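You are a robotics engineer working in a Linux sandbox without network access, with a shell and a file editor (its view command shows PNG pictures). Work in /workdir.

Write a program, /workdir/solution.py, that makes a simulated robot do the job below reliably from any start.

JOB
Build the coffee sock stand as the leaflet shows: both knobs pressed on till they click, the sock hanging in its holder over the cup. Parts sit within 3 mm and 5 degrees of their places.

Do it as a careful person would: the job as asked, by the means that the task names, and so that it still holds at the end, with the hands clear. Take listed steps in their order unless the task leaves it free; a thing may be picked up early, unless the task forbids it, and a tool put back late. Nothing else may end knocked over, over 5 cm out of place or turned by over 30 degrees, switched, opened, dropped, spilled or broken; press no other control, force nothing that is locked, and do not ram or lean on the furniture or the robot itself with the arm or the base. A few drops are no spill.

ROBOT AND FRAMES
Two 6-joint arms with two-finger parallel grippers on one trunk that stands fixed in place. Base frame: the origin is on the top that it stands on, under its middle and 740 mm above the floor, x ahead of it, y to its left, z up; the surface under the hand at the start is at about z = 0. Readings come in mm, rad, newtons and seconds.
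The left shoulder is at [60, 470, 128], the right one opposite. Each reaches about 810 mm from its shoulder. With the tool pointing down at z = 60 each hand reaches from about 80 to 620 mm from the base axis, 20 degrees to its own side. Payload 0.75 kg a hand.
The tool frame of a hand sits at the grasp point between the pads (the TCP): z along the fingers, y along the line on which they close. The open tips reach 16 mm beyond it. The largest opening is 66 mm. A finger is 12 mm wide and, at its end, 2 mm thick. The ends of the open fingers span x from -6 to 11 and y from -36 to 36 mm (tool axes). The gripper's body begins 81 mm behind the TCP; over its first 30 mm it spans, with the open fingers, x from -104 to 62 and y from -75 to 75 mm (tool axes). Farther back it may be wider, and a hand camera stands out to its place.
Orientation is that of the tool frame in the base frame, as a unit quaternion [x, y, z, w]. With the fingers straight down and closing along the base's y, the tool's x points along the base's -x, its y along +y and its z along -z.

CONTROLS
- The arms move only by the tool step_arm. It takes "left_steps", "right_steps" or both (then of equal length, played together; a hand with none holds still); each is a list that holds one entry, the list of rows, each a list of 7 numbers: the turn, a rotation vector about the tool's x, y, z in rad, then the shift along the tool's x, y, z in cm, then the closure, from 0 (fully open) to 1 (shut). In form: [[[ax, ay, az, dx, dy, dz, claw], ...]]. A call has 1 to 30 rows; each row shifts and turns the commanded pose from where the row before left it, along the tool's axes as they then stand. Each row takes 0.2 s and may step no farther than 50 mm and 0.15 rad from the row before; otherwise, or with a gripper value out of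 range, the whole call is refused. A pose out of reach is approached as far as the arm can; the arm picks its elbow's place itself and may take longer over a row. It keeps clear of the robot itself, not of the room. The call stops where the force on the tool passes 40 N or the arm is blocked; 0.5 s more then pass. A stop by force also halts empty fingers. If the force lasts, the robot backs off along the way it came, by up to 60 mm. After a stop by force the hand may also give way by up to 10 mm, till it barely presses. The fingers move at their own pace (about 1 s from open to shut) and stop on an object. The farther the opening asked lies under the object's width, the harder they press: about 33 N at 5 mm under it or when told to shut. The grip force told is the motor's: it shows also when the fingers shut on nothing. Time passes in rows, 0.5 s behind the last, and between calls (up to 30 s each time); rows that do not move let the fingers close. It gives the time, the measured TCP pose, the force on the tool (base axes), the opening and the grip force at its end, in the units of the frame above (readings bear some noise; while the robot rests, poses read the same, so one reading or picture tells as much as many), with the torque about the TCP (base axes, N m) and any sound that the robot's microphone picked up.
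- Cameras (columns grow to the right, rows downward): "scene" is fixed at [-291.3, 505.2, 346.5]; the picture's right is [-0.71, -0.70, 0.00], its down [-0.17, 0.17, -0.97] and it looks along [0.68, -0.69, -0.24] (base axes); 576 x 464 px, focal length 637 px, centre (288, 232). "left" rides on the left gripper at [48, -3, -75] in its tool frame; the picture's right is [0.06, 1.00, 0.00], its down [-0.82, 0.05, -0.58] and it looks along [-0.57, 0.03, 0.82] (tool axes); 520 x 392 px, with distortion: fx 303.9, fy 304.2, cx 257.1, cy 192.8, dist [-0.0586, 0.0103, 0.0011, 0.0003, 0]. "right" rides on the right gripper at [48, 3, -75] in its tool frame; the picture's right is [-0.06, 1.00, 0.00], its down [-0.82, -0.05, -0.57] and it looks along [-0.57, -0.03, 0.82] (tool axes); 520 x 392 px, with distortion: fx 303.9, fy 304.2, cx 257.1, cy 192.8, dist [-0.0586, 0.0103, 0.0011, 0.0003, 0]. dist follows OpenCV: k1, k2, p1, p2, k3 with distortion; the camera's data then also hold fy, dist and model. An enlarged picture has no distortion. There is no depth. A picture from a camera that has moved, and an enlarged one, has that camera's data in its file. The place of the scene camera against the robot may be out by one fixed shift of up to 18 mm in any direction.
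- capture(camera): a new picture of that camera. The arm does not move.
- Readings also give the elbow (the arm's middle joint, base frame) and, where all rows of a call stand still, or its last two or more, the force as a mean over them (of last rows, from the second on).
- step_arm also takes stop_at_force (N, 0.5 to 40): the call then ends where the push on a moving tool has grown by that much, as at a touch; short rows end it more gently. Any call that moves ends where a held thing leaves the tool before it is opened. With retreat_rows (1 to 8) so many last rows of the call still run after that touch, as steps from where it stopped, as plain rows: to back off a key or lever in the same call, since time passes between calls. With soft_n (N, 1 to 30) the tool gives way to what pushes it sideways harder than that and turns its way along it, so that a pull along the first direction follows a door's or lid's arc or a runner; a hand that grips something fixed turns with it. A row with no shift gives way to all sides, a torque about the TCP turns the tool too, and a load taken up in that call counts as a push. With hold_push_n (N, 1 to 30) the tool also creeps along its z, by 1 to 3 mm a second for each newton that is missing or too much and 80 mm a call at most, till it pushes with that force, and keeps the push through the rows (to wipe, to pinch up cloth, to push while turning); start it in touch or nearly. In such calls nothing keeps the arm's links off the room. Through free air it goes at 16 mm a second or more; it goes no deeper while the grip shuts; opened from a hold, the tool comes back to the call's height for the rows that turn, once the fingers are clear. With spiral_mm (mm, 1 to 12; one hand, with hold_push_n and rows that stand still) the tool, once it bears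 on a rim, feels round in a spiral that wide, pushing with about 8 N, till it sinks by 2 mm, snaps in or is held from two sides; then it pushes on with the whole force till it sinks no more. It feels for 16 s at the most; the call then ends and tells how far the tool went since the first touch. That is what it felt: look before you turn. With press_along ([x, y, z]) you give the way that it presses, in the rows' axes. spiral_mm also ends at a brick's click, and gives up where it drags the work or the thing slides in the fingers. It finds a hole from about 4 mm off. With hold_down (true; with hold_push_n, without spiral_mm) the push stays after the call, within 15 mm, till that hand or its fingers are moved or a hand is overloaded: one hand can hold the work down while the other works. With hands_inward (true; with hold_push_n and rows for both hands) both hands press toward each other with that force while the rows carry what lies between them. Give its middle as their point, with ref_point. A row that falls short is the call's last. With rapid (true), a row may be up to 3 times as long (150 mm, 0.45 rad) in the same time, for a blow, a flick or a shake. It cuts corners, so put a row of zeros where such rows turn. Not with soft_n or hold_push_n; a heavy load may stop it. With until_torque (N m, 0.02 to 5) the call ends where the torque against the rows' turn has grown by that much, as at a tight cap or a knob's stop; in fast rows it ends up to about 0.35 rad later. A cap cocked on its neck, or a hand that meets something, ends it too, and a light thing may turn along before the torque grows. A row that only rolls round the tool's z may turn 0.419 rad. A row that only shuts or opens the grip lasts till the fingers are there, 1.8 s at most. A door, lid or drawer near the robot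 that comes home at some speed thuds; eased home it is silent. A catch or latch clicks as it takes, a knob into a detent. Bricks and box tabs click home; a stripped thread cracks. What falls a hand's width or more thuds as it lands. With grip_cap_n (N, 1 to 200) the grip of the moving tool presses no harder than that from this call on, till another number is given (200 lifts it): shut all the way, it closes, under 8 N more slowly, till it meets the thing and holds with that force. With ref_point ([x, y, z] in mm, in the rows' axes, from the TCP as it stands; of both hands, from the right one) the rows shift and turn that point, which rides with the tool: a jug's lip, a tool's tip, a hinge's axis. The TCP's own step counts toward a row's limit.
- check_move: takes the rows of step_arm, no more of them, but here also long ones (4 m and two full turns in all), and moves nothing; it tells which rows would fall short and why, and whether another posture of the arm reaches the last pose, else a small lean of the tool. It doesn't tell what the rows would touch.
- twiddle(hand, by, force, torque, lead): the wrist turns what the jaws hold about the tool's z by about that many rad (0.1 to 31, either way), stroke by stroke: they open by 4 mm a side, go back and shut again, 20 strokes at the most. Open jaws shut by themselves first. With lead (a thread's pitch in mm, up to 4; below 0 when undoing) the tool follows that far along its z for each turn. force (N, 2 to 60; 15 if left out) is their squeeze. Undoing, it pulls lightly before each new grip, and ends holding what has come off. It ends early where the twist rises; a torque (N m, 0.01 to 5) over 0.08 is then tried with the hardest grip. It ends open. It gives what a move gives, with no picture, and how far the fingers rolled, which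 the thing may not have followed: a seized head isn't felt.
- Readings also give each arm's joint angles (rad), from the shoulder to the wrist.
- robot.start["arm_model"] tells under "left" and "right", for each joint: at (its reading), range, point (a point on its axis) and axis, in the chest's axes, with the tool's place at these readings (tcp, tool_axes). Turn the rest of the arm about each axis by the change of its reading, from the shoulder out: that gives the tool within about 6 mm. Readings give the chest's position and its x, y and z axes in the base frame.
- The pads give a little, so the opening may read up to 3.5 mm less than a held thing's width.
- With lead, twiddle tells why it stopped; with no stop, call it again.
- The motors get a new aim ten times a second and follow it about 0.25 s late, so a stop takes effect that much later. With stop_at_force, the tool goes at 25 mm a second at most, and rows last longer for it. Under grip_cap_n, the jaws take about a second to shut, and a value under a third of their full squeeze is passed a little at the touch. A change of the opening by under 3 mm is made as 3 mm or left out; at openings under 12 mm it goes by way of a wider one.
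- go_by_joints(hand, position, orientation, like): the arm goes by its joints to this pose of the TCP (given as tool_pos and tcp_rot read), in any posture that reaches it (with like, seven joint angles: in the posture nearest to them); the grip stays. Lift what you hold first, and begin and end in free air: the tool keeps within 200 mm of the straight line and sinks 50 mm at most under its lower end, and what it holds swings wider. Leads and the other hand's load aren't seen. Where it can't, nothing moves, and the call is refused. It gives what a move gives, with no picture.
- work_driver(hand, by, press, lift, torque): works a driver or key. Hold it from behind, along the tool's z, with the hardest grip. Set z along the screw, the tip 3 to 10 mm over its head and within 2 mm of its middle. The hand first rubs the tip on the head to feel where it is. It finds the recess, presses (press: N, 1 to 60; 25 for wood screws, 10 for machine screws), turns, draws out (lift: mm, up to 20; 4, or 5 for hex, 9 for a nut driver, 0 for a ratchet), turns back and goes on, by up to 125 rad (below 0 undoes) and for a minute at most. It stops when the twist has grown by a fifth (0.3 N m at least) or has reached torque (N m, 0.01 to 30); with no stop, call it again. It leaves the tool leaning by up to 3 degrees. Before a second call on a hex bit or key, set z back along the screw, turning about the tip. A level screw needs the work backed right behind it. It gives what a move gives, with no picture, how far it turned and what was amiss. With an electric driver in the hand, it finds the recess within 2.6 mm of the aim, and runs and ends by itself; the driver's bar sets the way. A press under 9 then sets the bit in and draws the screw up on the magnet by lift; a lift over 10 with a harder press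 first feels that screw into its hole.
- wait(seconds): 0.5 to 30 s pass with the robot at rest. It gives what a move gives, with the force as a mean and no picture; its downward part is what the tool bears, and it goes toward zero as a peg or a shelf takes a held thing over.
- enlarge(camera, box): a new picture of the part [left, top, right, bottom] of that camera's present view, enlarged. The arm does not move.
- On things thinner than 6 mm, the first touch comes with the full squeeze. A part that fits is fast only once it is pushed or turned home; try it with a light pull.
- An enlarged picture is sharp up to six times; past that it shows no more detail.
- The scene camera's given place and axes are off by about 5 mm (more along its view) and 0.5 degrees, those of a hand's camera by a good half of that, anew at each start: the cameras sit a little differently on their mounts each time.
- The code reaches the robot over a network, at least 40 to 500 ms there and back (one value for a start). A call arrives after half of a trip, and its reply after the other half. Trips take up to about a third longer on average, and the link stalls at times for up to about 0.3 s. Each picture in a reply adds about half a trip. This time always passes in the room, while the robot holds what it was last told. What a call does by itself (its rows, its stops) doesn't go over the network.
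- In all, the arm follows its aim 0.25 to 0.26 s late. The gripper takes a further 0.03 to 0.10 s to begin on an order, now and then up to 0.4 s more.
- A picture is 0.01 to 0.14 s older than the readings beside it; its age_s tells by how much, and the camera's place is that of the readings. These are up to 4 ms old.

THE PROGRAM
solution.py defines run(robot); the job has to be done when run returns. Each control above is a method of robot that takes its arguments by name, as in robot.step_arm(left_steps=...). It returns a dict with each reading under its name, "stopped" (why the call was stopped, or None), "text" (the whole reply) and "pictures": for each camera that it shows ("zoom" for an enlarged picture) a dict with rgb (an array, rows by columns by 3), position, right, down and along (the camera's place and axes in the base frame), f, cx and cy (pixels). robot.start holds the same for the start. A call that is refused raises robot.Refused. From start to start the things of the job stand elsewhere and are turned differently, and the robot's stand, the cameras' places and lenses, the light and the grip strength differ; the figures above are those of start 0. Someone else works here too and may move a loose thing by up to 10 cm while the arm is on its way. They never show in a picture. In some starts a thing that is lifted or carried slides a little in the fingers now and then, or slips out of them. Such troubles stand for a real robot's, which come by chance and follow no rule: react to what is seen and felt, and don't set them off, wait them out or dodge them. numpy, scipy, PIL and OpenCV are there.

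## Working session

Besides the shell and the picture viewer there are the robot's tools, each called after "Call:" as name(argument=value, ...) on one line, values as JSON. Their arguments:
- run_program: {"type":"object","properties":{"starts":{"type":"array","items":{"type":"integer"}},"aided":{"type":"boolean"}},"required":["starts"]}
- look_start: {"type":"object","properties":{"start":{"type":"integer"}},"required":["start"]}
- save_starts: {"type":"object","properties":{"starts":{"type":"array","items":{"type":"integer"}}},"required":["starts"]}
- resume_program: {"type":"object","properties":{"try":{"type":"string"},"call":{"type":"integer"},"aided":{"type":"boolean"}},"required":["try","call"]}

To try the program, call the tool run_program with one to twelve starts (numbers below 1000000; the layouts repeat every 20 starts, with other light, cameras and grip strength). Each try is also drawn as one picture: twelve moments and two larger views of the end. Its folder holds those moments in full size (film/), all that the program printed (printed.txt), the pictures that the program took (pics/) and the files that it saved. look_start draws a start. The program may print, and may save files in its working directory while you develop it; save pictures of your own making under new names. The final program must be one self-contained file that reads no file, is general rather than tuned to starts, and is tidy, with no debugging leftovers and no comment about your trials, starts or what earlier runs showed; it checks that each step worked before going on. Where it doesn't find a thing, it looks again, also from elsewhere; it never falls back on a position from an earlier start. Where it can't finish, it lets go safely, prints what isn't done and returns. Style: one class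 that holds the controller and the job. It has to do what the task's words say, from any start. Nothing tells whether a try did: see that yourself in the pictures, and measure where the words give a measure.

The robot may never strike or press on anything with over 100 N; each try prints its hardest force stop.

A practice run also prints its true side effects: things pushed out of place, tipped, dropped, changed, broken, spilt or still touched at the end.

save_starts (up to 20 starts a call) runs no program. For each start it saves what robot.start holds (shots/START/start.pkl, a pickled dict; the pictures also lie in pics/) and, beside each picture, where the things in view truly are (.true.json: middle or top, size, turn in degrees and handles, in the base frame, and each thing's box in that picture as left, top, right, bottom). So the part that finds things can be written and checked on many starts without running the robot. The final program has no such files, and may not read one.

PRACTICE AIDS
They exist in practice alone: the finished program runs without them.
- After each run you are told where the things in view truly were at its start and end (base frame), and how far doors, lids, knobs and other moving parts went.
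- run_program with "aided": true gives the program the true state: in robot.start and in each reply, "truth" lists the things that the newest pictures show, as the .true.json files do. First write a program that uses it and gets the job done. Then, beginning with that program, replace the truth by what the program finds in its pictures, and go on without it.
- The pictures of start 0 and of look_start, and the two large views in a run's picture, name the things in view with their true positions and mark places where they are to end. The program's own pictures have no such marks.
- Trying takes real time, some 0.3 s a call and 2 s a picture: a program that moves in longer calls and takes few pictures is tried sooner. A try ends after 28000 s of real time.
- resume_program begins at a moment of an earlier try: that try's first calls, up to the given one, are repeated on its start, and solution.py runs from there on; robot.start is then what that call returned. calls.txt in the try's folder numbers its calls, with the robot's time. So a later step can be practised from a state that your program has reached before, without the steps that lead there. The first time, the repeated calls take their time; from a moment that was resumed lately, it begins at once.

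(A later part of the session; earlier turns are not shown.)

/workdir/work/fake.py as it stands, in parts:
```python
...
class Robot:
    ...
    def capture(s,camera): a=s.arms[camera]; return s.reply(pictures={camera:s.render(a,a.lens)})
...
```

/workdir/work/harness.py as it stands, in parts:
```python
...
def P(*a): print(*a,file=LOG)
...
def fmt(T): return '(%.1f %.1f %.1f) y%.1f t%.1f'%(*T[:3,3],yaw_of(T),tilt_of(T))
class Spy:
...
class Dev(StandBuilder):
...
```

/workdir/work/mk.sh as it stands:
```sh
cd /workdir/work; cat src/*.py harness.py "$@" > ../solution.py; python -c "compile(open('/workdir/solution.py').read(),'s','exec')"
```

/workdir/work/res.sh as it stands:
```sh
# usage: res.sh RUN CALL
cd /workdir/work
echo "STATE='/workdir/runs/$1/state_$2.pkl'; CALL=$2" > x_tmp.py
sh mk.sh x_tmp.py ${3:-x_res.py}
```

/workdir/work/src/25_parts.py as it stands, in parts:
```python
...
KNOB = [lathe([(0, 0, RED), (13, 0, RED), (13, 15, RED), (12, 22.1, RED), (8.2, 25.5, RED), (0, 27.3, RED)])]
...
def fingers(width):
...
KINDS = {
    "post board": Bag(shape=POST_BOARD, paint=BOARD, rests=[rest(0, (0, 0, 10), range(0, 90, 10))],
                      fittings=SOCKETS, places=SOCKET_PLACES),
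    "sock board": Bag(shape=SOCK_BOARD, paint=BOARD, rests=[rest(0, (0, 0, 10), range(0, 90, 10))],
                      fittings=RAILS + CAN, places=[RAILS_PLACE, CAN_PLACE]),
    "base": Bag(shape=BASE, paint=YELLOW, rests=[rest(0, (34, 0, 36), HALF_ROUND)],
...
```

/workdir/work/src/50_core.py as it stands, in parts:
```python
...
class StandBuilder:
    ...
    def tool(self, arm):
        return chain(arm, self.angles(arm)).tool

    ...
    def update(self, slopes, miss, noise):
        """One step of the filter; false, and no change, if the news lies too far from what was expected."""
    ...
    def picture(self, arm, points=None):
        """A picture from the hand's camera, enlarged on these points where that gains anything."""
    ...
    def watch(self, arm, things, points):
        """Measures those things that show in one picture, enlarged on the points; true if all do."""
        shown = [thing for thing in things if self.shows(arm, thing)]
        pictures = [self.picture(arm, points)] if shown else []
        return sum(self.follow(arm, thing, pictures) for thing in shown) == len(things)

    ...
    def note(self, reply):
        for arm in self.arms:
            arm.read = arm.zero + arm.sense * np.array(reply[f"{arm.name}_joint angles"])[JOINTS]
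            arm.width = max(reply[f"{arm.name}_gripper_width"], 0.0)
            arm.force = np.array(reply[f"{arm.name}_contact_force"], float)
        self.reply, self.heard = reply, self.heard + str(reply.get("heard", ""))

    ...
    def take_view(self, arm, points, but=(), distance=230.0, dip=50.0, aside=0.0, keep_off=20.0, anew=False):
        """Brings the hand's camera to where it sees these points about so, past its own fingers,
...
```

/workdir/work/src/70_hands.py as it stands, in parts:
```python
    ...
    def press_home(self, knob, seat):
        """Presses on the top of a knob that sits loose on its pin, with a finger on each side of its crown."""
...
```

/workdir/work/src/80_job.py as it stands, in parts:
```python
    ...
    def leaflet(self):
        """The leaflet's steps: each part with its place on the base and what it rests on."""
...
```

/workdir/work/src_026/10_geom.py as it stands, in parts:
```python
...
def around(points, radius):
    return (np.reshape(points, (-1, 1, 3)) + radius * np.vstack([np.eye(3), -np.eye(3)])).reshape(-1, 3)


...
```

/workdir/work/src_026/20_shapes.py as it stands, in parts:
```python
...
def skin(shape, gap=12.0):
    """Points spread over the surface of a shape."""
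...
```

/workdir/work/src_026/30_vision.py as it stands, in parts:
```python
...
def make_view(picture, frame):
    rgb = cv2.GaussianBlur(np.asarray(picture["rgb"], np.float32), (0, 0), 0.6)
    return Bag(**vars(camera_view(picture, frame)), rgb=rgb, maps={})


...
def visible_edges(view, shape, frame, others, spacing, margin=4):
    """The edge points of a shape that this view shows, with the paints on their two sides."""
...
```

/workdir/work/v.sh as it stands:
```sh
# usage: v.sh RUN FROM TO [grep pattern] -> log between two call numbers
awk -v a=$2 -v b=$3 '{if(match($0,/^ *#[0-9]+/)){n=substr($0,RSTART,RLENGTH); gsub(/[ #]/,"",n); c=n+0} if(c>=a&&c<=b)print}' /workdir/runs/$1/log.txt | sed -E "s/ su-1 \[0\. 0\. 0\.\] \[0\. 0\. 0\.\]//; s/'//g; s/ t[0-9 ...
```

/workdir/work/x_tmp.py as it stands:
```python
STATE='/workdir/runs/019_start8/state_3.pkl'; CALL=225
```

Call:
run_program(starts=[113,114,115,116,117,118,119,125,126,129,130,131], aided=true)

```text
start 113: the program ran to its end; ended at 874 s after 610 calls; force stops 0; side effects: none; picture: runs/027_start113/film.png
truly, at the start (base frame, mm): sock stand base middle [290.0, 69.0, 18.0], turned 162.0 degrees; turned post middle [292.0, 332.0, 121.0], turned -91.0 degrees; turned post middle [291.0, 257.0, 121.0], turned -91.0 degrees; sock holder middle [184.0, -218.0, 26.0], turned -80.0 degrees; coffee sock middle [295.0, -186.0, 71.0], turned -80.0 degrees; little enamel cup middle [186.0, 235.0, 39.0], turned -91.0 degrees; post knob middle [217.0, 312.0, 24.0], turned 74.0 degrees; post knob middle [246.0, 264.0, 24.0], turned -16.0 degrees; post board middle [232.0, 278.0, 15.0], turned -91.0 degrees; sock stand leaflet middle [554.0, 174.0, 133.0], turned -94.0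 degrees; sock board middle [238.0, -209.0, 55.0], turned -80.0 degrees
truly, at the end (base frame, mm): sock stand base middle [234.0, 37.0, 18.0], turned -164.0 degrees; turned post middle [162.0, 17.0, 121.0], turned -176.0 degrees; turned post middle [306.0, 58.0, 121.0], turned -159.0 degrees; sock holder middle [234.0, 38.0, 211.0], turned 16.0 degrees; coffee sock middle [256.0, 12.0, 178.0], turned -47.0 degrees; little enamel cup middle [245.0, 25.0, 59.0], turned -50.0 degrees; post knob middle [306.0, 58.0, 231.0], turned 33.0 degrees; post knob middle [162.0, 17.0, 231.0], turned -58.0 degrees; post board middle [232.0, 278.0, 15.0], turned -91.0 degrees; sock board middle [239.0, -208.0, 55.0], turned -80.0 degrees; sock stand leaflet middle [554.0, 174.0, 133.0], turned -94.0 degrees
truly, parts that move: brown mailer lid turns from 90 (shut) to 0 (open) degrees: -0 at the start, -0 to -0 on the way, -0 at the end
Mishap: the left arm was stopped: stopped in row 7 (left hand): the held thing left the tool; the commanded pose is now the measured one
Mishap: the left hand is far from its aim
Mishap: the place for the post is not seen
The stand is built.

start 114: the program ran to its end; ended at 896 s after 689 calls; force stops 0; side effects: none; picture: runs/027_start114/film.png
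truly, at the start (base frame, mm): sock stand base middle [337.0, -99.0, 18.0], turned 142.0 degrees; turned post middle [354.0, 182.0, 121.0], turned -94.0 degrees; turned post middle [350.0, 107.0, 121.0], turned -94.0 degrees; sock holder middle [252.0, -343.0, 26.0], turned -91.0 degrees; coffee sock middle [368.0, -334.0, 71.0], turned -91.0 degrees; little enamel cup middle [274.0, 113.0, 39.0], turned -125.0 degrees; post knob middle [230.0, 200.0, 24.0], turned -94.0 degrees; post knob middle [288.0, 196.0, 24.0], turned -94.0 degrees; post board middle [291.0, 131.0, 15.0], turned -94.0 degrees; sock board middle [307.0, -344.0, 55.0], turned -91.0 degrees; sock stand leaflet middle [635.0, 0.0, 133.0], turned -79.0 degrees
truly, at the end (base frame, mm): sock stand base middle [234.0, -102.0, 18.0], turned -161.0 degrees; turned post middle [164.0, -127.0, 121.0], turned -134.0 degrees; turned post middle [306.0, -78.0, 121.0], turned -157.0 degrees; sock holder middle [234.0, -102.0, 211.0], turned 19.0 degrees; coffee sock middle [258.0, -126.0, 178.0], turned -45.0 degrees; little enamel cup middle [247.0, -113.0, 59.0], turned -48.0 degrees; post knob middle [306.0, -78.0, 231.0], turned 136.0 degrees; post knob middle [164.0, -127.0, 231.0], turned 103.0 degrees; sock board middle [307.0, -344.0, 55.0], turned -91.0 degrees; post board middle [291.0, 131.0, 15.0], turned -94.0 degrees
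solution.py:1854: RuntimeWarning: invalid value encountered in arcsin
  d=lambda T:'az %.0f dip %.0f'%(heading(T[:3,2]),np.degrees(np.arcsin(-T[2,2])))
The stand is built.

start 115: the program ran to its end; ended at 1142 s after 657 calls; force stops 0; side effects: none; picture: runs/027_start115/film.png
truly, at the start (base frame, mm): sock stand base middle [312.0, 38.0, 18.0], turned 173.0 degrees; turned post middle [400.0, 295.0, 121.0], turned -90.0 degrees; turned post middle [400.0, 220.0, 121.0], turned -90.0 degrees; sock holder middle [320.0, -279.0, 26.0], turned -70.0 degrees; coffee sock middle [424.0, -228.0, 71.0], turned -70.0 degrees; little enamel cup middle [291.0, 223.0, 39.0], turned -74.0 degrees; post knob middle [275.0, 305.0, 24.0], turned -90.0 degrees; post knob middle [333.0, 305.0, 24.0], turned -90.0 degrees; post board middle [340.0, 240.0, 15.0], turned -90.0 degrees; sock board middle [371.0, -260.0, 55.0], turned -70.0 degrees; sock stand leaflet middle [681.0, -15.0, 133.0], turned -82.0 degrees
truly, at the end (base frame, mm): sock stand base middle [236.0, -35.0, 18.0], turned -162.0 degrees; turned post middle [165.0, -59.0, 121.0], turned -148.0 degrees; turned post middle [308.0, -12.0, 121.0], turned -150.0 degrees; sock holder middle [236.0, -36.0, 211.0], turned 18.0 degrees; coffee sock middle [261.0, -59.0, 178.0], turned -46.0 degrees; little enamel cup middle [249.0, -47.0, 59.0], turned -46.0 degrees; post knob middle [308.0, -12.0, 231.0], turned 137.0 degrees; post knob middle [165.0, -59.0, 231.0], turned 6.0 degrees; post board middle [340.0, 240.0, 15.0], turned -90.0 degrees; sock board middle [371.0, -260.0, 55.0], turned -70.0 degrees
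Mishap: the knob did not click
Mishap: the knob did not click
The stand is built.

start 116: the program ran to its end; ended at 1390 s after 853 calls; force stops 0; side effects: none; picture: runs/027_start116/film.png
truly, at the start (base frame, mm): sock stand base middle [290.0, -53.0, 18.0], turned 51.0 degrees; turned post middle [400.0, 245.0, 121.0], turned -90.0 degrees; turned post middle [400.0, 170.0, 121.0], turned -90.0 degrees; sock holder middle [295.0, -300.0, 26.0], turned -90.0 degrees; coffee sock middle [410.0, -289.0, 71.0], turned -90.0 degrees; little enamel cup middle [295.0, 146.0, 39.0], turned -90.0 degrees; post knob middle [275.0, 255.0, 24.0], turned -90.0 degrees; post knob middle [355.0, 177.0, 24.0], turned 121.0 degrees; post board middle [340.0, 190.0, 15.0], turned -90.0 degrees; sock board middle [350.0, -300.0, 55.0], turned -90.0 degrees; sock stand leaflet middle [630.0, 12.0, 133.0], turned -90.0 degrees
truly, at the end (base frame, mm): sock stand base middle [239.0, -57.0, 18.0], turned 18.0 degrees; turned post middle [169.0, -80.0, 121.0], turned -151.0 degrees; turned post middle [311.0, -33.0, 121.0], turned -155.0 degrees; sock holder middle [240.0, -57.0, 211.0], turned 18.0 degrees; coffee sock middle [410.0, -289.0, 71.0], turned -90.0 degrees; little enamel cup middle [253.0, -68.0, 59.0], turned -46.0 degrees; post knob middle [275.0, 255.0, 24.0], turned -90.0 degrees; post knob middle [311.0, -33.0, 232.0], turned 36.0 degrees; sock board middle [350.0, -300.0, 55.0], turned -90.0 degrees; post board middle [340.0, 190.0, 15.0], turned -90.0 degrees
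Mishap: the knob did not click
Mishap: the knob did not click
Mishap: the knob did not click
Mishap: the knob did not click
Mishap: the knob did not click
Mishap: the knob did not click
Mishap: the knob did not click
Mishap: the knob did not click
Mishap: the knob did not click
Mishap: the knob did not click
Not done: sock, knob, knob not in place.

start 117: the program ran to its end; ended at 902 s after 669 calls; force stops 0; side effects: none; picture: runs/027_start117/film.png
truly, at the start (base frame, mm): sock stand base middle [355.0, -28.0, 18.0], turned -167.0 degrees; turned post middle [408.0, 230.0, 121.0], turned -98.0 degrees; turned post middle [398.0, 156.0, 121.0], turned -98.0 degrees; sock holder middle [286.0, -290.0, 26.0], turned -95.0 degrees; coffee sock middle [402.0, -289.0, 71.0], turned -95.0 degrees; little enamel cup middle [300.0, 143.0, 39.0], turned 76.0 degrees; post knob middle [286.0, 257.0, 24.0], turned -98.0 degrees; post knob middle [343.0, 249.0, 24.0], turned -98.0 degrees; post board middle [342.0, 184.0, 15.0], turned -98.0 degrees; sock board middle [341.0, -295.0, 55.0], turned -95.0 degrees; sock stand leaflet middle [674.0, -76.0, 133.0], turned -99.0 degrees
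truly, at the end (base frame, mm): sock stand base middle [228.0, -54.0, 18.0], turned -160.0 degrees; turned post middle [158.0, -79.0, 121.0], turned -170.0 degrees; turned post middle [298.0, -29.0, 121.0], turned -152.0 degrees; sock holder middle [228.0, -54.0, 211.0], turned 20.0 degrees; coffee sock middle [252.0, -79.0, 178.0], turned -45.0 degrees; little enamel cup middle [238.0, -66.0, 59.0], turned -47.0 degrees; post knob middle [298.0, -29.0, 231.0], turned 100.0 degrees; post knob middle [158.0, -79.0, 231.0], turned 134.0 degrees; sock board middle [341.0, -295.0, 55.0], turned -95.0 degrees; post board middle [344.0, 138.0, 15.0], turned -117.0 degrees
Mishap: the left arm was stopped: stopped in row 7 (left hand): the held thing left the tool; the commanded pose is now the measured one
Mishap: the left arm was stopped: stopped in row 13 (left hand): the held thing left the tool; the commanded pose is now the measured one
Mishap: the knob is no longer where it was
The stand is built.

start 118: the program ran to its end; ended at 1248 s after 818 calls; force stops 0; side effects: none; picture: runs/027_start118/film.png
truly, at the start (base frame, mm): sock stand base middle [219.0, 1.0, 18.0], turned -99.0 degrees; turned post middle [300.0, 295.0, 121.0], turned -90.0 degrees; turned post middle [300.0, 220.0, 121.0], turned -90.0 degrees; sock holder middle [201.0, -262.0, 26.0], turned -83.0 degrees; coffee sock middle [314.0, -236.0, 71.0], turned -83.0 degrees; little enamel cup middle [195.0, 196.0, 39.0], turned -90.0 degrees; post knob middle [202.0, 297.0, 24.0], turned 35.0 degrees; post knob middle [255.0, 203.0, 24.0], turned 47.0 degrees; post board middle [240.0, 240.0, 15.0], turned -90.0 degrees; sock board middle [256.0, -255.0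, 55.0], turned -83.0 degrees; sock stand leaflet middle [551.0, 88.0, 133.0], turned -94.0 degrees
truly, at the end (base frame, mm): sock stand base middle [225.0, -5.0, 18.0], turned -160.0 degrees; turned post middle [155.0, -30.0, 121.0], turned -132.0 degrees; turned post middle [296.0, 21.0, 121.0], turned -150.0 degrees; sock holder middle [226.0, -5.0, 211.0], turned 20.0 degrees; coffee sock middle [250.0, -26.0, 178.0], turned -43.0 degrees; little enamel cup middle [236.0, -19.0, 59.0], turned -47.0 degrees; post knob middle [155.0, -31.0, 231.0], turned -108.0 degrees; post knob middle [296.0, 21.0, 231.0], turned 140.0 degrees; sock board middle [256.0, -255.0, 55.0], turned -83.0 degrees; post board middle [240.0, 240.0, 15.0], turned -90.0 degrees
The stand is built.

start 119: the program ran to its end; ended at 1444 s after 974 calls; force stops 0; side effects: none; picture: runs/027_start119/film.png
truly, at the start (base frame, mm): sock stand base middle [308.0, -14.0, 18.0], turned 4.0 degrees; turned post middle [357.0, 284.0, 121.0], turned -90.0 degrees; turned post middle [357.0, 209.0, 121.0], turned -90.0 degrees; sock holder middle [246.0, -282.0, 26.0], turned -69.0 degrees; coffee sock middle [349.0, -230.0, 71.0], turned -69.0 degrees; little enamel cup middle [287.0, 182.0, 39.0], turned -109.0 degrees; post knob middle [233.0, 295.0, 24.0], turned -90.0 degrees; post knob middle [291.0, 294.0, 24.0], turned -90.0 degrees; post board middle [297.0, 229.0, 15.0], turned -90.0 degrees; sock board middle [297.0, -262.0, 55.0], turned -69.0 degrees; sock stand leaflet middle [584.0, 51.0, 133.0], turned -85.0 degrees
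truly, at the end (base frame, mm): sock stand base middle [244.0, -28.0, 18.0], turned 19.0 degrees; turned post middle [174.0, -53.0, 121.0], turned -149.0 degrees; turned post middle [315.0, -3.0, 121.0], turned -152.0 degrees; sock holder middle [245.0, -28.0, 211.0], turned 19.0 degrees; coffee sock middle [349.0, -230.0, 71.0], turned -69.0 degrees; little enamel cup middle [257.0, -42.0, 59.0], turned -49.0 degrees; post knob middle [315.0, -4.0, 232.0], turned 173.0 degrees; post knob middle [291.0, 294.0, 24.0], turned -90.0 degrees; sock board middle [297.0, -262.0, 55.0], turned -69.0 degrees; post board middle [297.0, 229.0, 15.0], turned -90.0 degrees
truly, parts that move: brown mailer left outer wall turns from 90 (shut) to 0 (open) degrees: 0 at the start, 0 to 0 on the way, 0 at the end
Mishap: the base is no longer where it was
Mishap: the knob did not click
Mishap: the knob did not click
Mishap: the knob did not click
Mishap: the knob did not click
Mishap: the knob did not click
Mishap: the knob did not click
Mishap: the knob did not click
Mishap: the knob did not click
Mishap: the knob did not click
Mishap: the knob did not click
Not done: sock, knob, knob not in place.

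start 125: the program ran to its end; ended at 932 s after 644 calls; force stops 0; side effects: none; picture: runs/027_start125/film.png
truly, at the start (base frame, mm): sock stand base middle [339.0, -23.0, 18.0], turned -171.0 degrees; turned post middle [400.0, 245.0, 121.0], turned -90.0 degrees; turned post middle [400.0, 170.0, 121.0], turned -90.0 degrees; sock holder middle [297.0, -302.0, 26.0], turned -89.0 degrees; coffee sock middle [412.0, -289.0, 71.0], turned -89.0 degrees; little enamel cup middle [295.0, 146.0, 39.0], turned -90.0 degrees; post knob middle [275.0, 255.0, 24.0], turned -90.0 degrees; post knob middle [328.0, 241.0, 24.0], turned 39.0 degrees; post board middle [340.0, 190.0, 15.0], turned -90.0 degrees; sock board middle [352.0, -301.0, 55.0], turned -89.0 degrees; sock stand leaflet middle [636.0, -95.0, 133.0], turned -95.0 degrees
truly, at the end (base frame, mm): sock stand base middle [240.0, -50.0, 18.0], turned -161.0 degrees; turned post middle [169.0, -74.0, 121.0], turned -136.0 degrees; turned post middle [312.0, -26.0, 121.0], turned -146.0 degrees; sock holder middle [240.0, -50.0, 211.0], turned 19.0 degrees; coffee sock middle [264.0, -76.0, 178.0], turned -46.0 degrees; little enamel cup middle [251.0, -62.0, 59.0], turned -44.0 degrees; post knob middle [169.0, -74.0, 231.0], turned -10.0 degrees; post knob middle [312.0, -26.0, 231.0], turned 149.0 degrees; sock board middle [352.0, -301.0, 55.0], turned -89.0 degrees; post board middle [340.0, 190.0, 15.0], turned -90.0 degrees
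truly, parts that move: brown mailer left inner wall turns from 90 (shut) to 0 (open) degrees: 0 at the start, 0 to 0 on the way, 0 at the end
Mishap: the base is no longer where it was
The stand is built.

start 126: the program ran to its end; ended at 1958 s after 1760 calls; force stops 0; side effects: drip knob0 is still touched; picture: runs/027_start126/film.png
truly, at the start (base frame, mm): sock stand base middle [277.0, -52.0, 18.0], turned -38.0 degrees; turned post middle [358.0, 238.0, 121.0], turned -90.0 degrees; turned post middle [358.0, 163.0, 121.0], turned -90.0 degrees; sock holder middle [255.0, -304.0, 26.0], turned -87.0 degrees; coffee sock middle [370.0, -286.0, 71.0], turned -87.0 degrees; little enamel cup middle [253.0, 139.0, 39.0], turned -90.0 degrees; post knob middle [232.0, 230.0, 24.0], turned 113.0 degrees; post knob middle [313.0, 189.0, 24.0], turned -106.0 degrees; post board middle [298.0, 183.0, 15.0], turned -90.0 degrees; sock board middle [310.0, -301.0, 55.0], turned -87.0 degrees; sock stand leaflet middle [630.0, -16.0, 133.0], turned -78.0 degrees; brown mailer middle [300.0, -50.0, -106.0], turned -90.0 degrees; board middle [300.0, 420.0, -103.0], turned -90.0 degrees
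truly, at the end (base frame, mm): sock stand base middle [240.0, -56.0, 18.0], turned 12.0 degrees; turned post middle [167.0, -72.0, 121.0], turned -126.0 degrees; turned post middle [313.0, -41.0, 121.0], turned -152.0 degrees; sock holder middle [239.0, -56.0, 211.0], turned 12.0 degrees; coffee sock middle [370.0, -286.0, 71.0], turned -87.0 degrees; little enamel cup middle [250.0, -69.0, 59.0], turned -54.0 degrees; post knob middle [215.0, -314.0, 324.0], turned 92.0 degrees; post knob middle [313.0, -41.0, 231.0], turned 176.0 degrees; sock board middle [310.0, -301.0, 55.0], turned -87.0 degrees; post board middle [298.0, 183.0, 15.0], turned -90.0 degrees
Mishap: the right arm was stopped: stopped in row 3 (right hand): the held thing left the tool; the commanded pose is now the measured one
Mishap: the knob did not click
Mishap: the right hand has met something
Mishap: the knob does not go into its place
Mishap: the knob does not go into its place
Mishap: the knob does not go into its place
Mishap: the knob does not go into its place
Mishap: the knob does not go into its place
Mishap: the knob does not go into its place
Mishap: the knob does not go into its place
Mishap: the knob does not go into its place
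Mishap: the right arm was stopped: it fell short
Mishap: the right arm finds no free way
Mishap: the right arm was stopped: it fell short
Not done: sock, knob not in place.

start 129: the program ran to its end; ended at 2123 s after 1132 calls; force stops 0; side effects: none; picture: runs/027_start129/film.png
truly, at the start (base frame, mm): sock stand base middle [315.0, -45.0, 18.0], turned 137.0 degrees; turned post middle [400.0, 245.0, 121.0], turned -90.0 degrees; turned post middle [400.0, 170.0, 121.0], turned -90.0 degrees; sock holder middle [306.0, -313.0, 26.0], turned -80.0 degrees; coffee sock middle [417.0, -281.0, 71.0], turned -80.0 degrees; little enamel cup middle [295.0, 146.0, 39.0], turned -90.0 degrees; post knob middle [354.0, 144.0, 24.0], turned -4.0 degrees; post knob middle [305.0, 250.0, 24.0], turned 105.0 degrees; post board middle [340.0, 190.0, 15.0], turned -90.0 degrees; sock board middle [360.0, -303.0, 55.0], turned -80.0 degrees; sock stand leaflet middle [645.0, -43.0, 133.0], turned -81.0 degrees
truly, at the end (base frame, mm): sock stand base middle [234.0, -64.0, 18.0], turned -165.0 degrees; turned post middle [164.0, -83.0, 121.0], turned -153.0 degrees; turned post middle [309.0, -45.0, 121.0], turned -154.0 degrees; sock holder middle [239.0, -66.0, 227.0], turned 16.0 degrees; coffee sock middle [417.0, -281.0, 71.0], turned -80.0 degrees; little enamel cup middle [248.0, -75.0, 59.0], turned -48.0 degrees; post knob middle [354.0, 144.0, 24.0], turned -4.0 degrees; post knob middle [305.0, 250.0, 24.0], turned 105.0 degrees; sock board middle [360.0, -303.0, 55.0], turned -80.0 degrees; post board middle [340.0, 190.0, 15.0], turned -90.0 degrees
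Mishap: the base is no longer where it was
Mishap: not found: holder
Mishap: not found: holder
Mishap: not found: holder
Mishap: not found: holder
Mishap: not found: holder
Mishap: not found: holder
Mishap: not found: holder
Mishap: not found: holder
Mishap: not found: holder
Not done: holder, sock, knob, knob not in place.

start 130: the program ran to its end; ended at 1160 s after 892 calls; force stops 0; side effects: none; picture: runs/027_start130/film.png
truly, at the start (base frame, mm): sock stand base middle [273.0, -11.0, 18.0], turned -29.0 degrees; turned post middle [350.0, 295.0, 121.0], turned -90.0 degrees; turned post middle [350.0, 220.0, 121.0], turned -90.0 degrees; sock holder middle [221.0, -289.0, 26.0], turned -87.0 degrees; coffee sock middle [351.0, -297.0, 68.0], turned 78.0 degrees; little enamel cup middle [245.0, 196.0, 39.0], turned -90.0 degrees; post knob middle [235.0, 277.0, 24.0], turned -77.0 degrees; post knob middle [283.0, 305.0, 24.0], turned -90.0 degrees; post board middle [290.0, 240.0, 15.0], turned -90.0 degrees; sock board middle [276.0, -286.0, 55.0], turned -87.0 degrees; sock stand leaflet middle [607.0, 101.0, 133.0], turned -91.0 degrees
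truly, at the end (base frame, mm): sock stand base middle [245.0, -24.0, 18.0], turned 17.0 degrees; turned post middle [174.0, -45.0, 121.0], turned -134.0 degrees; turned post middle [318.0, -2.0, 121.0], turned -144.0 degrees; sock holder middle [246.0, -24.0, 211.0], turned 17.0 degrees; coffee sock middle [351.0, -297.0, 68.0], turned 78.0 degrees; little enamel cup middle [256.0, -35.0, 59.0], turned -49.0 degrees; post knob middle [235.0, 277.0, 24.0], turned -77.0 degrees; post knob middle [317.0, -2.0, 232.0], turned 23.0 degrees; sock board middle [276.0, -286.0, 55.0], turned -87.0 degrees; post board middle [290.0, 240.0, 15.0], turned -90.0 degrees
Mishap: the knob did not click
Mishap: the knob did not click
Mishap: the knob did not click
Mishap: the knob did not click
Mishap: the knob did not click
Mishap: the knob did not click
Mishap: the knob did not click
Mishap: the knob did not click
Mishap: the knob did not click
Mishap: the knob did not click
Not done: sock, knob, knob not in place.

start 131: the program ran to its end; ended at 950 s after 631 calls; force stops 0; side effects: none; picture: runs/027_start131/film.png
truly, at the start (base frame, mm): sock stand base middle [269.0, -121.0, 18.0], turned 12.0 degrees; turned post middle [352.0, 182.0, 121.0], turned -89.0 degrees; turned post middle [354.0, 107.0, 121.0], turned -89.0 degrees; sock holder middle [230.0, -351.0, 26.0], turned -91.0 degrees; coffee sock middle [345.0, -341.0, 71.0], turned -91.0 degrees; little enamel cup middle [277.0, 63.0, 39.0], turned -88.0 degrees; post knob middle [227.0, 190.0, 24.0], turned -89.0 degrees; post knob middle [306.0, 163.0, 24.0], turned 32.0 degrees; post board middle [294.0, 126.0, 15.0], turned -89.0 degrees; sock board middle [285.0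, -352.0, 55.0], turned -91.0 degrees; sock stand leaflet middle [582.0, -131.0, 133.0], turned -110.0 degrees
truly, at the end (base frame, mm): sock stand base middle [241.0, -112.0, 18.0], turned 19.0 degrees; turned post middle [170.0, -136.0, 121.0], turned -133.0 degrees; turned post middle [311.0, -88.0, 121.0], turned -159.0 degrees; sock holder middle [241.0, -112.0, 211.0], turned 19.0 degrees; coffee sock middle [265.0, -136.0, 178.0], turned -46.0 degrees; little enamel cup middle [255.0, -123.0, 59.0], turned -44.0 degrees; post knob middle [170.0, -136.0, 231.0], turned 129.0 degrees; post knob middle [311.0, -88.0, 231.0], turned -97.0 degrees; sock board middle [285.0, -352.0, 55.0], turned -91.0 degrees; post board middle [294.0, 126.0, 15.0], turned -89.0 degrees
solution.py:1854: RuntimeWarning: invalid value encountered in arcsin
  d=lambda T:'az %.0f dip %.0f'%(heading(T[:3,2]),np.degrees(np.arcsin(-T[2,2])))
The stand is built.
```

```bash
cd /workdir/work; python ev.py 027; n=$(grep -m1 -B40 "did not click" ../runs/027_start116/log.txt | grep -oE "#[0-9]+" | head -1 | tr -d '#'); W=140 sh v.sh 027_start116 $((n-12)) $((n+36))
```

```text
start113 DONE   cup 1.4/-1/t0 sock 1.1/+2/t0 | sv 6 b:53+28+4 p1:51 p2:18+46+31+8+34 cup:53 h:68 k1:80 k2:59 s:47 end:24
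start114 DONE   cup 2.4/-2/t0 sock 1.2/+1/t0 | sv 6 b:43+32+26+4 p1:63 p2:53 cup:45+110 h:72 k1:92 k2:61 s:58 end:24
start115 DONE   cup 1.0/+1/t0 sock 2.3/+1/t0 | sv 6 b:50+26+28+4 p1:52 p2:53 cup:44 h:64 k1:107+46+30 k2:69 s:53 end:25
start116 NOT    cup 2.4/+1/t0 sock 262.6/-43/t0 | sv 6 b:32+36+4 p1:60 p2:80 cup:47 h:59 k1:85+46+49+50+49+49+52+47+54+48
start117 DONE   cup 2.1/-2/t1 sock 2.1/+0/t0 | sv 6 b:32+32+4 p1:21+8+67 p2:80 cup:40+47 h:58 k1:76 k2:89+32 s:53 end:24
start118 DONE   cup 1.5/-2/t0 sock 1.7/+2/t0 | sv 6 b:61+36+4 p1:184 p2:87 cup:62+55+58+14 h:55 k1:59 k2:66 s:47 end:24
start119 NOT    cup 1.7/-3/t0 sock 195.2/-23/t0 | sv 6 b:41+34+15+38+4 p1:100 p2:52 cup:46 h:107 k1:87+47+53+48+47+46+50+51+48+54
start125 DONE   cup 1.6/+2/t0 sock 2.8/+0/t0 | sv 6 b:32+16+32+4 p1:80 p2:48 cup:47+57+57 h:66 k1:70 k2:61 s:44 end:24
start126 NOT    cup 1.2/-1/t0 sock 235.4/-34/t0 | sv 6 b:32+35+4 p1:79 p2:53 cup:46 h:59 k1:111+28 k2:98+160+128+146+151+127+136+100+114+127+7+7+6
start129 NOT    cup 3.0/+2/t0 sock 256.1/-30/t0 | sv 6 b:32+16+41+4 p1:51 p2:61 cup:45+56+53 h:58+85+78+78+78+78+78+78+78+78
start130 NOT    cup 2.3/-1/t0 sock 320.7/+126/t1 | sv 6 b:49+32+4 p1:51 p2:107 cup:45 h:75 k1:77+53+48+47+53+49+49+52+47+48
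start131 DONE   cup 1.8/+2/t0 sock 1.4/+0/t0 | sv 6 b:35+31+4 p1:75 p2:61 cup:45+58 h:63+14 k1:69 k2:102 s:44 end:24
 #356 l 2 settle [308.5 -29.7 252.9] lag [-1 -32 12 -11 -7 2] F [5 -11 4] w 24.1 
 #357 l 2 settle [309.7 -28.9 252.9] lag [-1 -32 12 -6 -8 9] F [1 -3 -2] w 24.1 
 #358 l 2 settle [309.7 -28.9 252.9] lag [-1 -32 12 -6 -8 1] F [5 -10 5] w 24.1 
#359 R knob ok s0.97 n78 sl4 su1 [-0.5 -0.4 -0. ] [-0.1 1.4 -0.4] -> (312.2 -31.7 229.7) y-86.1 t1.3 T(312 -34 244 37 0)
MISFIT knob {beside: 0.8, over: 13.6, lean: 1.3, spin: 0.0} [0.4 0.8 13.6]
 #360 l 4 sink [310.2 -29.2 250.8] lag [-1 -3 5 -6 0 1] F [2 -5 5] w 24.1 
 #361 l 4 sink [310. -28.9 248. ] lag [-1 7 -3 -6 4 1] F [1 -4 4] w 24.1 
 #362 l 4 sink [310.2 -29.2 246.3] lag [-1 12 -3 -6 4 1] F [-1 3 0] w 24.1 
#363 R knob ok s0.93 n75 sl5 su1 [-0.8 -1.2 -0.1] [-0.4 2.2 -0.4] -> (312.7 -31.9 223.5) y-86.2 t1.5 T(312 -34 238 37 1)
MISFIT knob {beside: 1.0, over: 7.4, lean: 1.5, spin: 0.0} [0.8 0.5 7.4]
MISFIT knob {beside: 1.0, over: 7.4, lean: 1.5, spin: 0.0} [0.8 0.5 7.4]
 #364 l 3 relax [310.5 -29.1 246.4] lag [-1 9 -3 -3 3 1] F [-2 6 -1] w 24.1 
 #365 l 7 set_width [311.6 -28.8 245.3] lag [-3 7 -3 -3 3 1] F [-3 4 -2] w 44.4 
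 #366 l 7 glide [296.4 -7.2 287.4] lag [-4 -33 2 -1 -6 3] F [0 0 -5] w 44.4 
#367 R post ok s0.93 n108 sl4 su1 [0. 0.3 0. ] [-0.1 -1.3 0.7] -> (312.4 -31.7 29.1) y-57.8 t0.3 T(311 -34 121 -149 0)
#367 R holder ok s0.86 n205 sl3 su3 [0.6 -0.1 -0.7] [-1.7 2.9 -1.6] -> (241.4 -56.2 204.8) y-162.0 t0.4 T(240 -57 211 18 0)
#368 R knob ok s0.85 n84 sl8 su1 [-0.3 -0.5 -0. ] [-1.1 3. -2.2] -> (312.0 -32.3 218.4) y-86.8 t0.2 T(311 -33 232 41 0)
MISFIT knob {beside: 0.2, over: 2.2, lean: 0.2, spin: 0.0} [0.2 0.1 2.2]
 #370 l 15 travel [219.1 309.6 332.6] lag [2 -3 4 -5 5 0] F [3 -4 4] w 44.4 
 #372 r 21 travel [306.8 -38.4 281.9] lag [-1 -21 -1 10 -1 -8] F [5 8 3] w 66.1 
 #373 r 7 set_width [306.3 -38. 282.2] lag [-1 -19 -4 6 4 1] F [6 10 4] w 13.3 
#374 R knob ok s0.93 n94 sl7 su0 [-0.3 0.1 -0. ] [-0.4 1.3 -0.2] -> (311.8 -31.9 218.2) y-86.7 t0.2 T(311 -33 232 41 0)
 #375 r 3 glide [306.9 -39.3 268.5] lag [-5 -21 3 11 -3 -3] F [4 8 4] w 13.3 
 #376 r 2 settle [305.4 -41.9 263.3] lag [-5 -16 -6 3 2 4] F [4 9 4] w 13.3 
 #377 r 2 settle [307.3 -42.9 263.3] lag [-3 -16 -6 7 -5 -3] F [1 2 -2] w 13.3 
 #378 r 2 settle [306.2 -40.2 264.6] lag [-3 -16 -6 9 0 -4] F [0 3 0] w 13.3 
 #379 r 2 settle [305.8 -40.8 264.1] lag [-3 -16 -6 -1 6 8] F [3 5 1] w 13.3 
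 #380 r 4 sink [307.5 -41.8 262.9] lag [-3 12 -6 11 4 -9] F [-3 -2 -1] w 13.3 
 #381 r 4 sink [308. -41. 259.4] lag [-3 17 -6 11 4 -9] F [-2 -4 2] w 13.3 
 #382 r 4 sink [308.5 -40.1 254.8] lag [-3 17 -6 11 3 -9] F [-3 -4 1] w 13.3 
 #383 r 3 press [308.3 -40.4 247.6] lag [-3 13 2 11 4 -8] F [-1 0 1] w 13.3 
 #384 r 3 press [307.8 -41.2 241.9] lag [-3 10 6 11 1 -8] F [0 0 2] w 13.3 
 #385 r 3 press [306.9 -42.9 236.7] lag [-3 16 -1 11 6 -8] F [1 1 3] w 13.3 
 #386 r 3 press [305.3 -42.4 236.3] lag [-3 26 1 2 6 -6] F [-4 -6 4] w 13.3 
 #387 r 3 press [306. -42.2 235.8] lag [-5 37 -2 4 16 -7] F [-2 -4 10] w 13.3 
 #388 r 3 press [306.9 -42.7 236.3] lag [-5 45 4 5 13 -8] F [-4 -5 12] w 13.3 
 #389 r 3 press [307. -42.6 235.6] lag [-5 54 5 6 17 -8] F [-4 -7 16] w 13.3 
 #390 r 3 press [306.7 -43. 235.6] lag [-5 62 11 6 13 -8] F [-5 -8 17] w 13.6 
 #391 r 3 press [307.6 -42.4 236. ] lag [-3 71 14 3 18 -9] F [-5 -8 21] w 13.6 
 #392 r 3 press [307.2 -43.6 235.9] lag [-3 83 14 5 20 -11] F [-4 -7 26] w 13.6 
 #393 r 3 press [306.4 -42.9 236.4] lag [-1 90 21 -2 15 -6] F [-6 -13 26] w 13.6 
 #394 r 3 relax [307.4 -43.4 235.8] lag [-1 10 1 4 8 -7] F [2 6 10] w 13.6 
 #395 r 5 glide [306.1 -44.6 266.1] lag [-1 15 -14 1 6 3] F [-4 -7 -5] w 13.3 
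 #396 r 7 set_width [306.6 -44.9 266. ] lag [-1 15 -14 4 6 3] F [-3 -4 -3] w 65.8 
 #398 r 5 travel [263. -113. 266.7] lag [2 -14 4 6 -1 2] F [4 6 4] w 65.8 
#399 R post ok s0.90 n60 sl9 su1 [0.6 -0.7 -0. ] [1.5 1.5 0.3] -> (312.4 -31.8 29.2) y-58.0 t0.3 T(311 -33 121 -151 0)
#399 R holder ok s0.89 n210 sl3 su9 [0. 0.1 -0.4] [-0.9 1.5 -0.5] -> (241.2 -56.1 204.9) y-162.1 t0.4 T(240 -57 211 18 0)
#399 R knob ok s0.93 n100 sl6 su1 [0.2 -1.6 0. ] [1.7 1.5 -0.8] -> (312.1 -32.2 218.4) y-86.8 t0.7 T(311 -33 232 40 0)
 #401 r 10 travel [220.6 -310.5 329.1] lag [2 1 -15 1 8 7] F [0 2 -3] w 65.8 
 #402 l 7 set_width [218.9 310.6 332.4] lag [-3 -3 4 -2 1 -3] F [4 -3 4] w 66.1 
 #404 l 13 travel [267.5 33.6 265. ] lag [-5 13 -12 -9 -10 1] F [-2 8 -2] w 66.1 
```

```bash
cd /workdir/work; for d in ../runs/027_start*; do echo $(basename $d) $(grep -E "snap" $d/log.txt | sed -E 's/ t[0-9]+ / /; s/lag \[[^]]*\]//; s/\[\(.heard.*//; s/  +/ /g' | tr '\n' ';'); done; cd ../runs/027_start116; python -c "
import cv2,numpy as np
a=[cv2.imread(f) for f in ['m368_r_knob.jpg','m374_r_knob.jpg']]
cv2.imwrite('/tmp/a.png',np.hstack(a))"
```

```text
027_start113 #476 l 3 press [301.7 66.1 245. ] F [1 0 2] w 13.3 ; #535 l 3 press [161.1 28.2 258. ] F [-2 6 6] w 13.3 ;
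027_start114 #542 r 3 press [305.9 -90.9 258.5] F [ 1 3 19] w 12.8 ; #603 r 3 press [ 166.7 -134.1 261.1] F [-2 -2 10] w 12.8 ;
027_start115 #506 r 3 press [300.1 -23.9 237.5] F [-2 -5 6] w 12.7 ; #575 r 3 press [163.3 -63.9 259.6] F [-3 -7 14] w 13.3 ;
027_start116
027_start117 #467 r 3 press [292.2 -35.6 258.8] F [-3 -6 9] w 13.3 ; #588 r 3 press [157.8 -79.2 260.8] F [ 0 1 25] w 13.7 ;
027_start118 #677 l 3 press [296.1 31.1 258.4] F [-1 4 8] w 13.5 ; #743 r 3 press [158. -33.6 259.5] F [-3 -6 15] w 13.5 ;
027_start119
027_start125 #511 r 3 press [298.9 -40.9 255.5] F [-5 -8 13] w 14.8 ; #572 r 3 press [163.6 -75.9 258.9] F [ 0 1 19] w 13.3 ;
027_start126 #419 r 3 press [310. -48.9 258.1] F [-6 -7 13] w 14.1 ;
027_start129
027_start130
027_start131 #457 r 3 press [305.2 -95.1 260.2] F [-1 -2 19] w 13.8 ; #559 r 3 press [ 168.8 -140.9 259.5] F [ 1 4 16] w 13.8 ;
```

View /tmp/a.png

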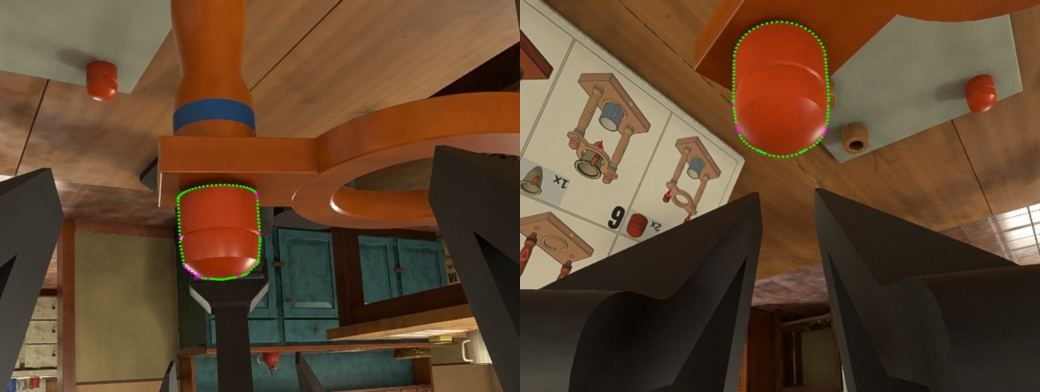

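```bash
cd /workdir/work; grep SAVED ../runs/027_start116/log.txt | tr '\n' ' '; for s in 113 115 119 130; do echo; echo $s; grep -E " (press|sink) " ../runs/027_start$s/log.txt | awk '$3=="r"||$3=="l"' | grep -B3 -A8 -m1 press | sed -E 's/ t[0-9]+ / /; s/  +/ /g' | cut -c1-100 | head -12; done
cat > x_exp.py <<'E'
def load(robot):
    s=Dev.__new__(Dev); s.kept=[]; s.sent=[]; s.robot=Spy(robot)
    vars(s).update(pickle.load(open(STATE,'rb')))
    s.robot.n=CALL; s.heard=''
    for t in s.things:
        vars(t).update(vars(KINDS[t.name])); t.skin=skin(t.shape); t.tries=0
    s.steps=s.leaflet()
    for t,seat in s.steps:
        if t.seat: t.seat=seat
    s.note(robot.start); return s
def snap(s,tag):
    for cam in ('scene','left','right'):
        cv2.imwrite('x_%s_%s.png'%(tag,cam),s.robot.capture(camera=cam)['pictures'][cam]['rgb'][:,:,::-1])
E
```

```text
=== SAVED 0 call 6 === SAVED 0 call 38 === SAVED 0 call 74 === SAVED 1 call 78 === SAVED 2 call 138 === SAVED 3 call 218 === SAVED 4 call 265 === SAVED 5 call 324 === SAVED 5 call 409 === SAVED 5 call 455 === SAVED 5 call 504 === SAVED 5 call 554 === SAVED 5 call 603 === SAVED 5 call 652 === SAVED 5 call 704 === SAVED 5 call 751 === SAVED 5 call 805 
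113
 #455 l 4 sink [306.9 59. 242.6] lag [ 3 34 24 -4 -1 7] F [-2 2 17] w 23.4 
 #470 l 4 sink [302.2 66.5 271. ] lag [ 6 -7 10 -8 -5 9] F [ 2 -2 4] w 13.3 
 #471 l 4 sink [302. 66.2 269.7] lag [ 6 4 9 -6 -5 9] F [ 0 -1 5] w 13.3 
 #472 l 3 press [302. 67.6 263.6] lag [ 6 4 10 -11 -3 9] F [0 0 1] w 13.3 
 #473 l 3 press [300.7 68.3 262.8] lag [ 4 12 10 -6 -2 7] F [ 0 -1 7] w 13.5 
 #474 l 3 press [299.8 68.1 262.7] lag [ 6 21 12 -6 -1 7] F [-5 6 6] w 13.5 
 #475 l 3 press [300.3 67.9 261.3] lag [ 6 24 17 -4 -5 7] F [-4 5 8] w 13.8 
 #476 l 3 press [301.7 66.1 245. ] lag [ 7 2 14 -6 -7 8] F [1 0 2] w 13.3 [('heard', 'snap')] 
 #515 l 4 sink [162.7 17. 252.5] lag [ 6 0 10 -9 -6 7] F [ 0 -1 4] w 24.7 
 #516 l 4 sink [163. 15.3 245.8] lag [ 6 0 8 -9 -4 7] F [0 2 0] w 24.7 
 #517 l 4 sink [163. 14.9 242.5] lag [ 6 -2 8 -9 -6 7] F [-1 3 0] w 24.7 
 #532 l 4 sink [160.4 27.5 263.3] lag [ 7 -7 9 -11 -9 7] F [-1 4 -2] w 12.5 

115
 #405 r 4 sink [302.2 -21.4 262.8] lag [ 0 12 -2 2 -1 -3] F [-3 -4 -2] w 12.4 
 #406 r 4 sink [303. -20. 259.1] lag [ 0 17 -4 2 5 -1] F [-1 -3 0] w 12.4 
 #407 r 4 sink [303.6 -19.5 253. ] lag [ 1 14 -4 1 1 -1] F [-2 -6 -1] w 12.4 
 #408 r 3 press [302.7 -21.2 248.5] lag [ 1 19 -2 0 4 -1] F [ 0 -2 1] w 12.4 
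 #409 r 3 press [302.4 -20.9 242.2] lag [ 1 18 -3 -2 7 -1] F [-1 -1 0] w 12.4 
 #410 r 3 press [301.8 -22. 236.3] lag [ 1 21 -6 -2 8 -1] F [-4 -5 2] w 12.7 
 #411 r 3 press [302.5 -21.5 236. ] lag [ 0 28 -1 0 10 0] F [-4 -7 4] w 12.7 
 #412 r 3 press [303.9 -23.1 236.5] lag [ 4 38 1 0 11 0] F [-4 -8 8] w 12.7 
 #413 r 3 press [303.4 -24. 235.9] lag [ 7 52 -4 -3 17 2] F [-3 -7 12] w 12.7 
 #414 r 3 press [303.1 -22.3 234.9] lag [ 8 56 3 -5 15 3] F [-4 -9 14] w 12.7 
 #415 r 3 press [302. -22.1 236.2] lag [ 8 68 6 -6 17 5] F [-4 -8 18] w 12.7 
 #416 r 3 press [302.1 -20.9 236.2] lag [ 6 74 12 -6 20 -2] F [ -6 -11 18] w 12.7 

119
 #501 r 4 sink [304.8 -11.1 266.7] lag [-1 8 6 2 -5 1] F [1 4 4] w 13.0 
 #502 r 4 sink [304.5 -10.9 263.7] lag [-1 15 6 0 -9 3] F [-1 -2 0] w 13.0 
 #503 r 4 sink [305.6 -10. 260.3] lag [ 0 20 6 0 -7 5] F [-1 -2 3] w 13.3 
 #504 r 3 press [305.9 -10.2 250.7] lag [ 0 11 13 1 -7 5] F [-1 -2 2] w 13.0 
 #505 r 3 press [305. -12.5 244.1] lag [ 0 12 12 2 -9 6] F [-2 -3 0] w 13.0 
 #506 r 3 press [304.7 -13. 237.9] lag [ 1 14 9 1 -7 -2] F [ 0 -1 2] w 13.0 
 #507 r 3 press [303.6 -13.7 235.9] lag [ 0 23 7 5 -7 -5] F [-4 -8 2] w 13.0 
 #508 r 3 press [303.3 -12.3 235.7] lag [-1 35 5 -1 2 0] F [-5 -7 7] w 13.3 
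 #509 r 3 press [304.1 -12.3 235.8] lag [ 0 41 13 -3 -1 -4] F [-4 -7 9] w 13.3 
 #510 r 3 press [304.3 -12.9 235.3] lag [-1 51 12 0 4 -7] F [-2 -6 16] w 13.3 
 #511 r 3 press [304.4 -12.8 235.2] lag [ 0 60 16 -1 5 -7] F [-3 -7 17] w 13.3 
 #512 r 3 press [304.7 -12.3 235.3] lag [ 0 69 19 -1 8 -6] F [ -5 -10 17] w 13.3 

130
 #404 l 4 sink [312.2 5.2 250.8] lag [ 8 16 -12 -8 2 11] F [-1 1 2] w 24.8 
 #405 l 4 sink [313. 3.6 244.5] lag [ 8 15 -12 -8 4 11] F [-2 3 -1] w 24.8 
 #420 l 4 sink [309.2 12.7 264.7] lag [ 6 12 -10 -10 2 12] F [-1 3 -1] w 12.8 
 #421 l 3 press [308.8 13.5 259.5] lag [ 6 13 -4 -9 4 12] F [-1 0 2] w 12.8 
 #422 l 3 press [308.4 14.9 255.5] lag [ 6 19 -5 -11 7 10] F [0 0 3] w 12.8 
 #423 l 3 press [308.2 15.3 246.6] lag [ 6 17 -11 -11 9 9] F [0 4 1] w 12.8 
 #424 l 3 press [307.7 16.1 237. ] lag [ 5 13 -12 -10 2 9] F [-4 7 -4] w 12.8 
 #425 l 3 press [307.8 15.1 234.4] lag [ 5 19 -13 -8 8 8] F [-4 7 0] w 12.8 
 #426 l 3 press [307.7 15.2 234.6] lag [ 5 30 -12 -7 13 8] F [-3 6 4] w 12.8 
 #427 l 3 press [308. 14.7 235.1] lag [ 5 35 -1 -7 8 9] F [-2 8 7] w 12.8 
 #428 l 3 press [307.7 14.9 233.6] lag [ 6 43 -1 -6 12 9] F [-3 7 11] w 12.8 
 #429 l 3 press [308.1 15.4 234.8] lag [ 4 51 8 -4 6 10] F [-4 8 14] w 12.8 
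```

```bash
cd /workdir/work; cat > x_e1.py <<'E'
def run(robot):
    s=load(robot); knob,seat=s.steps[5]
    zone=s.zone(knob,seat,[knob.pose]); s.take_view(s.left,zone,[knob,*seat.on],190,12,0,35)
    s.watch(s.left,[*seat.on,knob],around(zone,10))
    s.park=lambda a: None; s.arms0=s.arms
    old=s.sink; cnt=[0]
    def pic():
        cnt[0]+=1; p=s.picture(s.left,around(zone,15)); v=make_view(p,s.tool(s.left)@s.left.mount); im=np.ascontiguousarray(p['rgb'][:,:,::-1])
        for sh,f in ((fingers(s.right.width),s.tool(s.right)),(KNOB,knob.pose)):
            for q in visible_edges(v,sh,f,[],4.0).pixels: cv2.circle(im,tuple(q.astype(int)),1,(0,255,0),-1)
        cv2.imwrite('x%d.png'%cnt[0],im); P('PIC',cnt[0],fmt(s.tool(s.right)),fmt(knob.pose))
    def sink(*a): pic(); old(*a); pic()
    s.sink=sink; rel=s.relax
    def relax(a): pic(); rel(a)
    s.relax=relax; s.inspect=lambda *a: False
    try: s.press_home(knob,seat)
    except RuntimeError as e: print(e)
E
cat x_exp.py x_e1.py > x_tmp2.py; sh res.sh 027_start116 409 x_tmp2.py
```

```text
(no output)
```

Call:
resume_program(try="027_start116", call=409, aided=true)

```text
start 116: the program ran to its end; ended at 719 s after 27 calls; force stops 0; side effects: none; picture: runs/028_start116/film.png
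truly, at the start (base frame, mm): sock stand base middle [290.0, -53.0, 18.0], turned 51.0 degrees; turned post middle [400.0, 245.0, 121.0], turned -90.0 degrees; turned post middle [400.0, 170.0, 121.0], turned -90.0 degrees; sock holder middle [295.0, -300.0, 26.0], turned -90.0 degrees; coffee sock middle [410.0, -289.0, 71.0], turned -90.0 degrees; little enamel cup middle [295.0, 146.0, 39.0], turned -90.0 degrees; post knob middle [275.0, 255.0, 24.0], turned -90.0 degrees; post knob middle [355.0, 177.0, 24.0], turned 121.0 degrees; post board middle [340.0, 190.0, 15.0], turned -90.0 degrees; sock board middle [350.0, -300.0, 55.0], turned -90.0 degrees; sock stand leaflet middle [630.0, 12.0, 133.0], turned -90.0 degrees
truly, at the end (base frame, mm): sock stand base middle [239.0, -57.0, 18.0], turned 18.0 degrees; turned post middle [169.0, -81.0, 121.0], turned -152.0 degrees; turned post middle [311.0, -33.0, 121.0], turned -152.0 degrees; sock holder middle [240.0, -57.0, 211.0], turned 18.0 degrees; coffee sock middle [410.0, -289.0, 71.0], turned -90.0 degrees; little enamel cup middle [253.0, -68.0, 59.0], turned -46.0 degrees; post knob middle [275.0, 255.0, 24.0], turned -90.0 degrees; post knob middle [311.0, -33.0, 232.0], turned 36.0 degrees; post board middle [340.0, 190.0, 15.0], turned -90.0 degrees; sock board middle [350.0, -300.0, 55.0], turned -90.0 degrees; sock stand leaflet middle [630.0, 12.0, 133.0], turned -90.0 degrees
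the knob did not click
```

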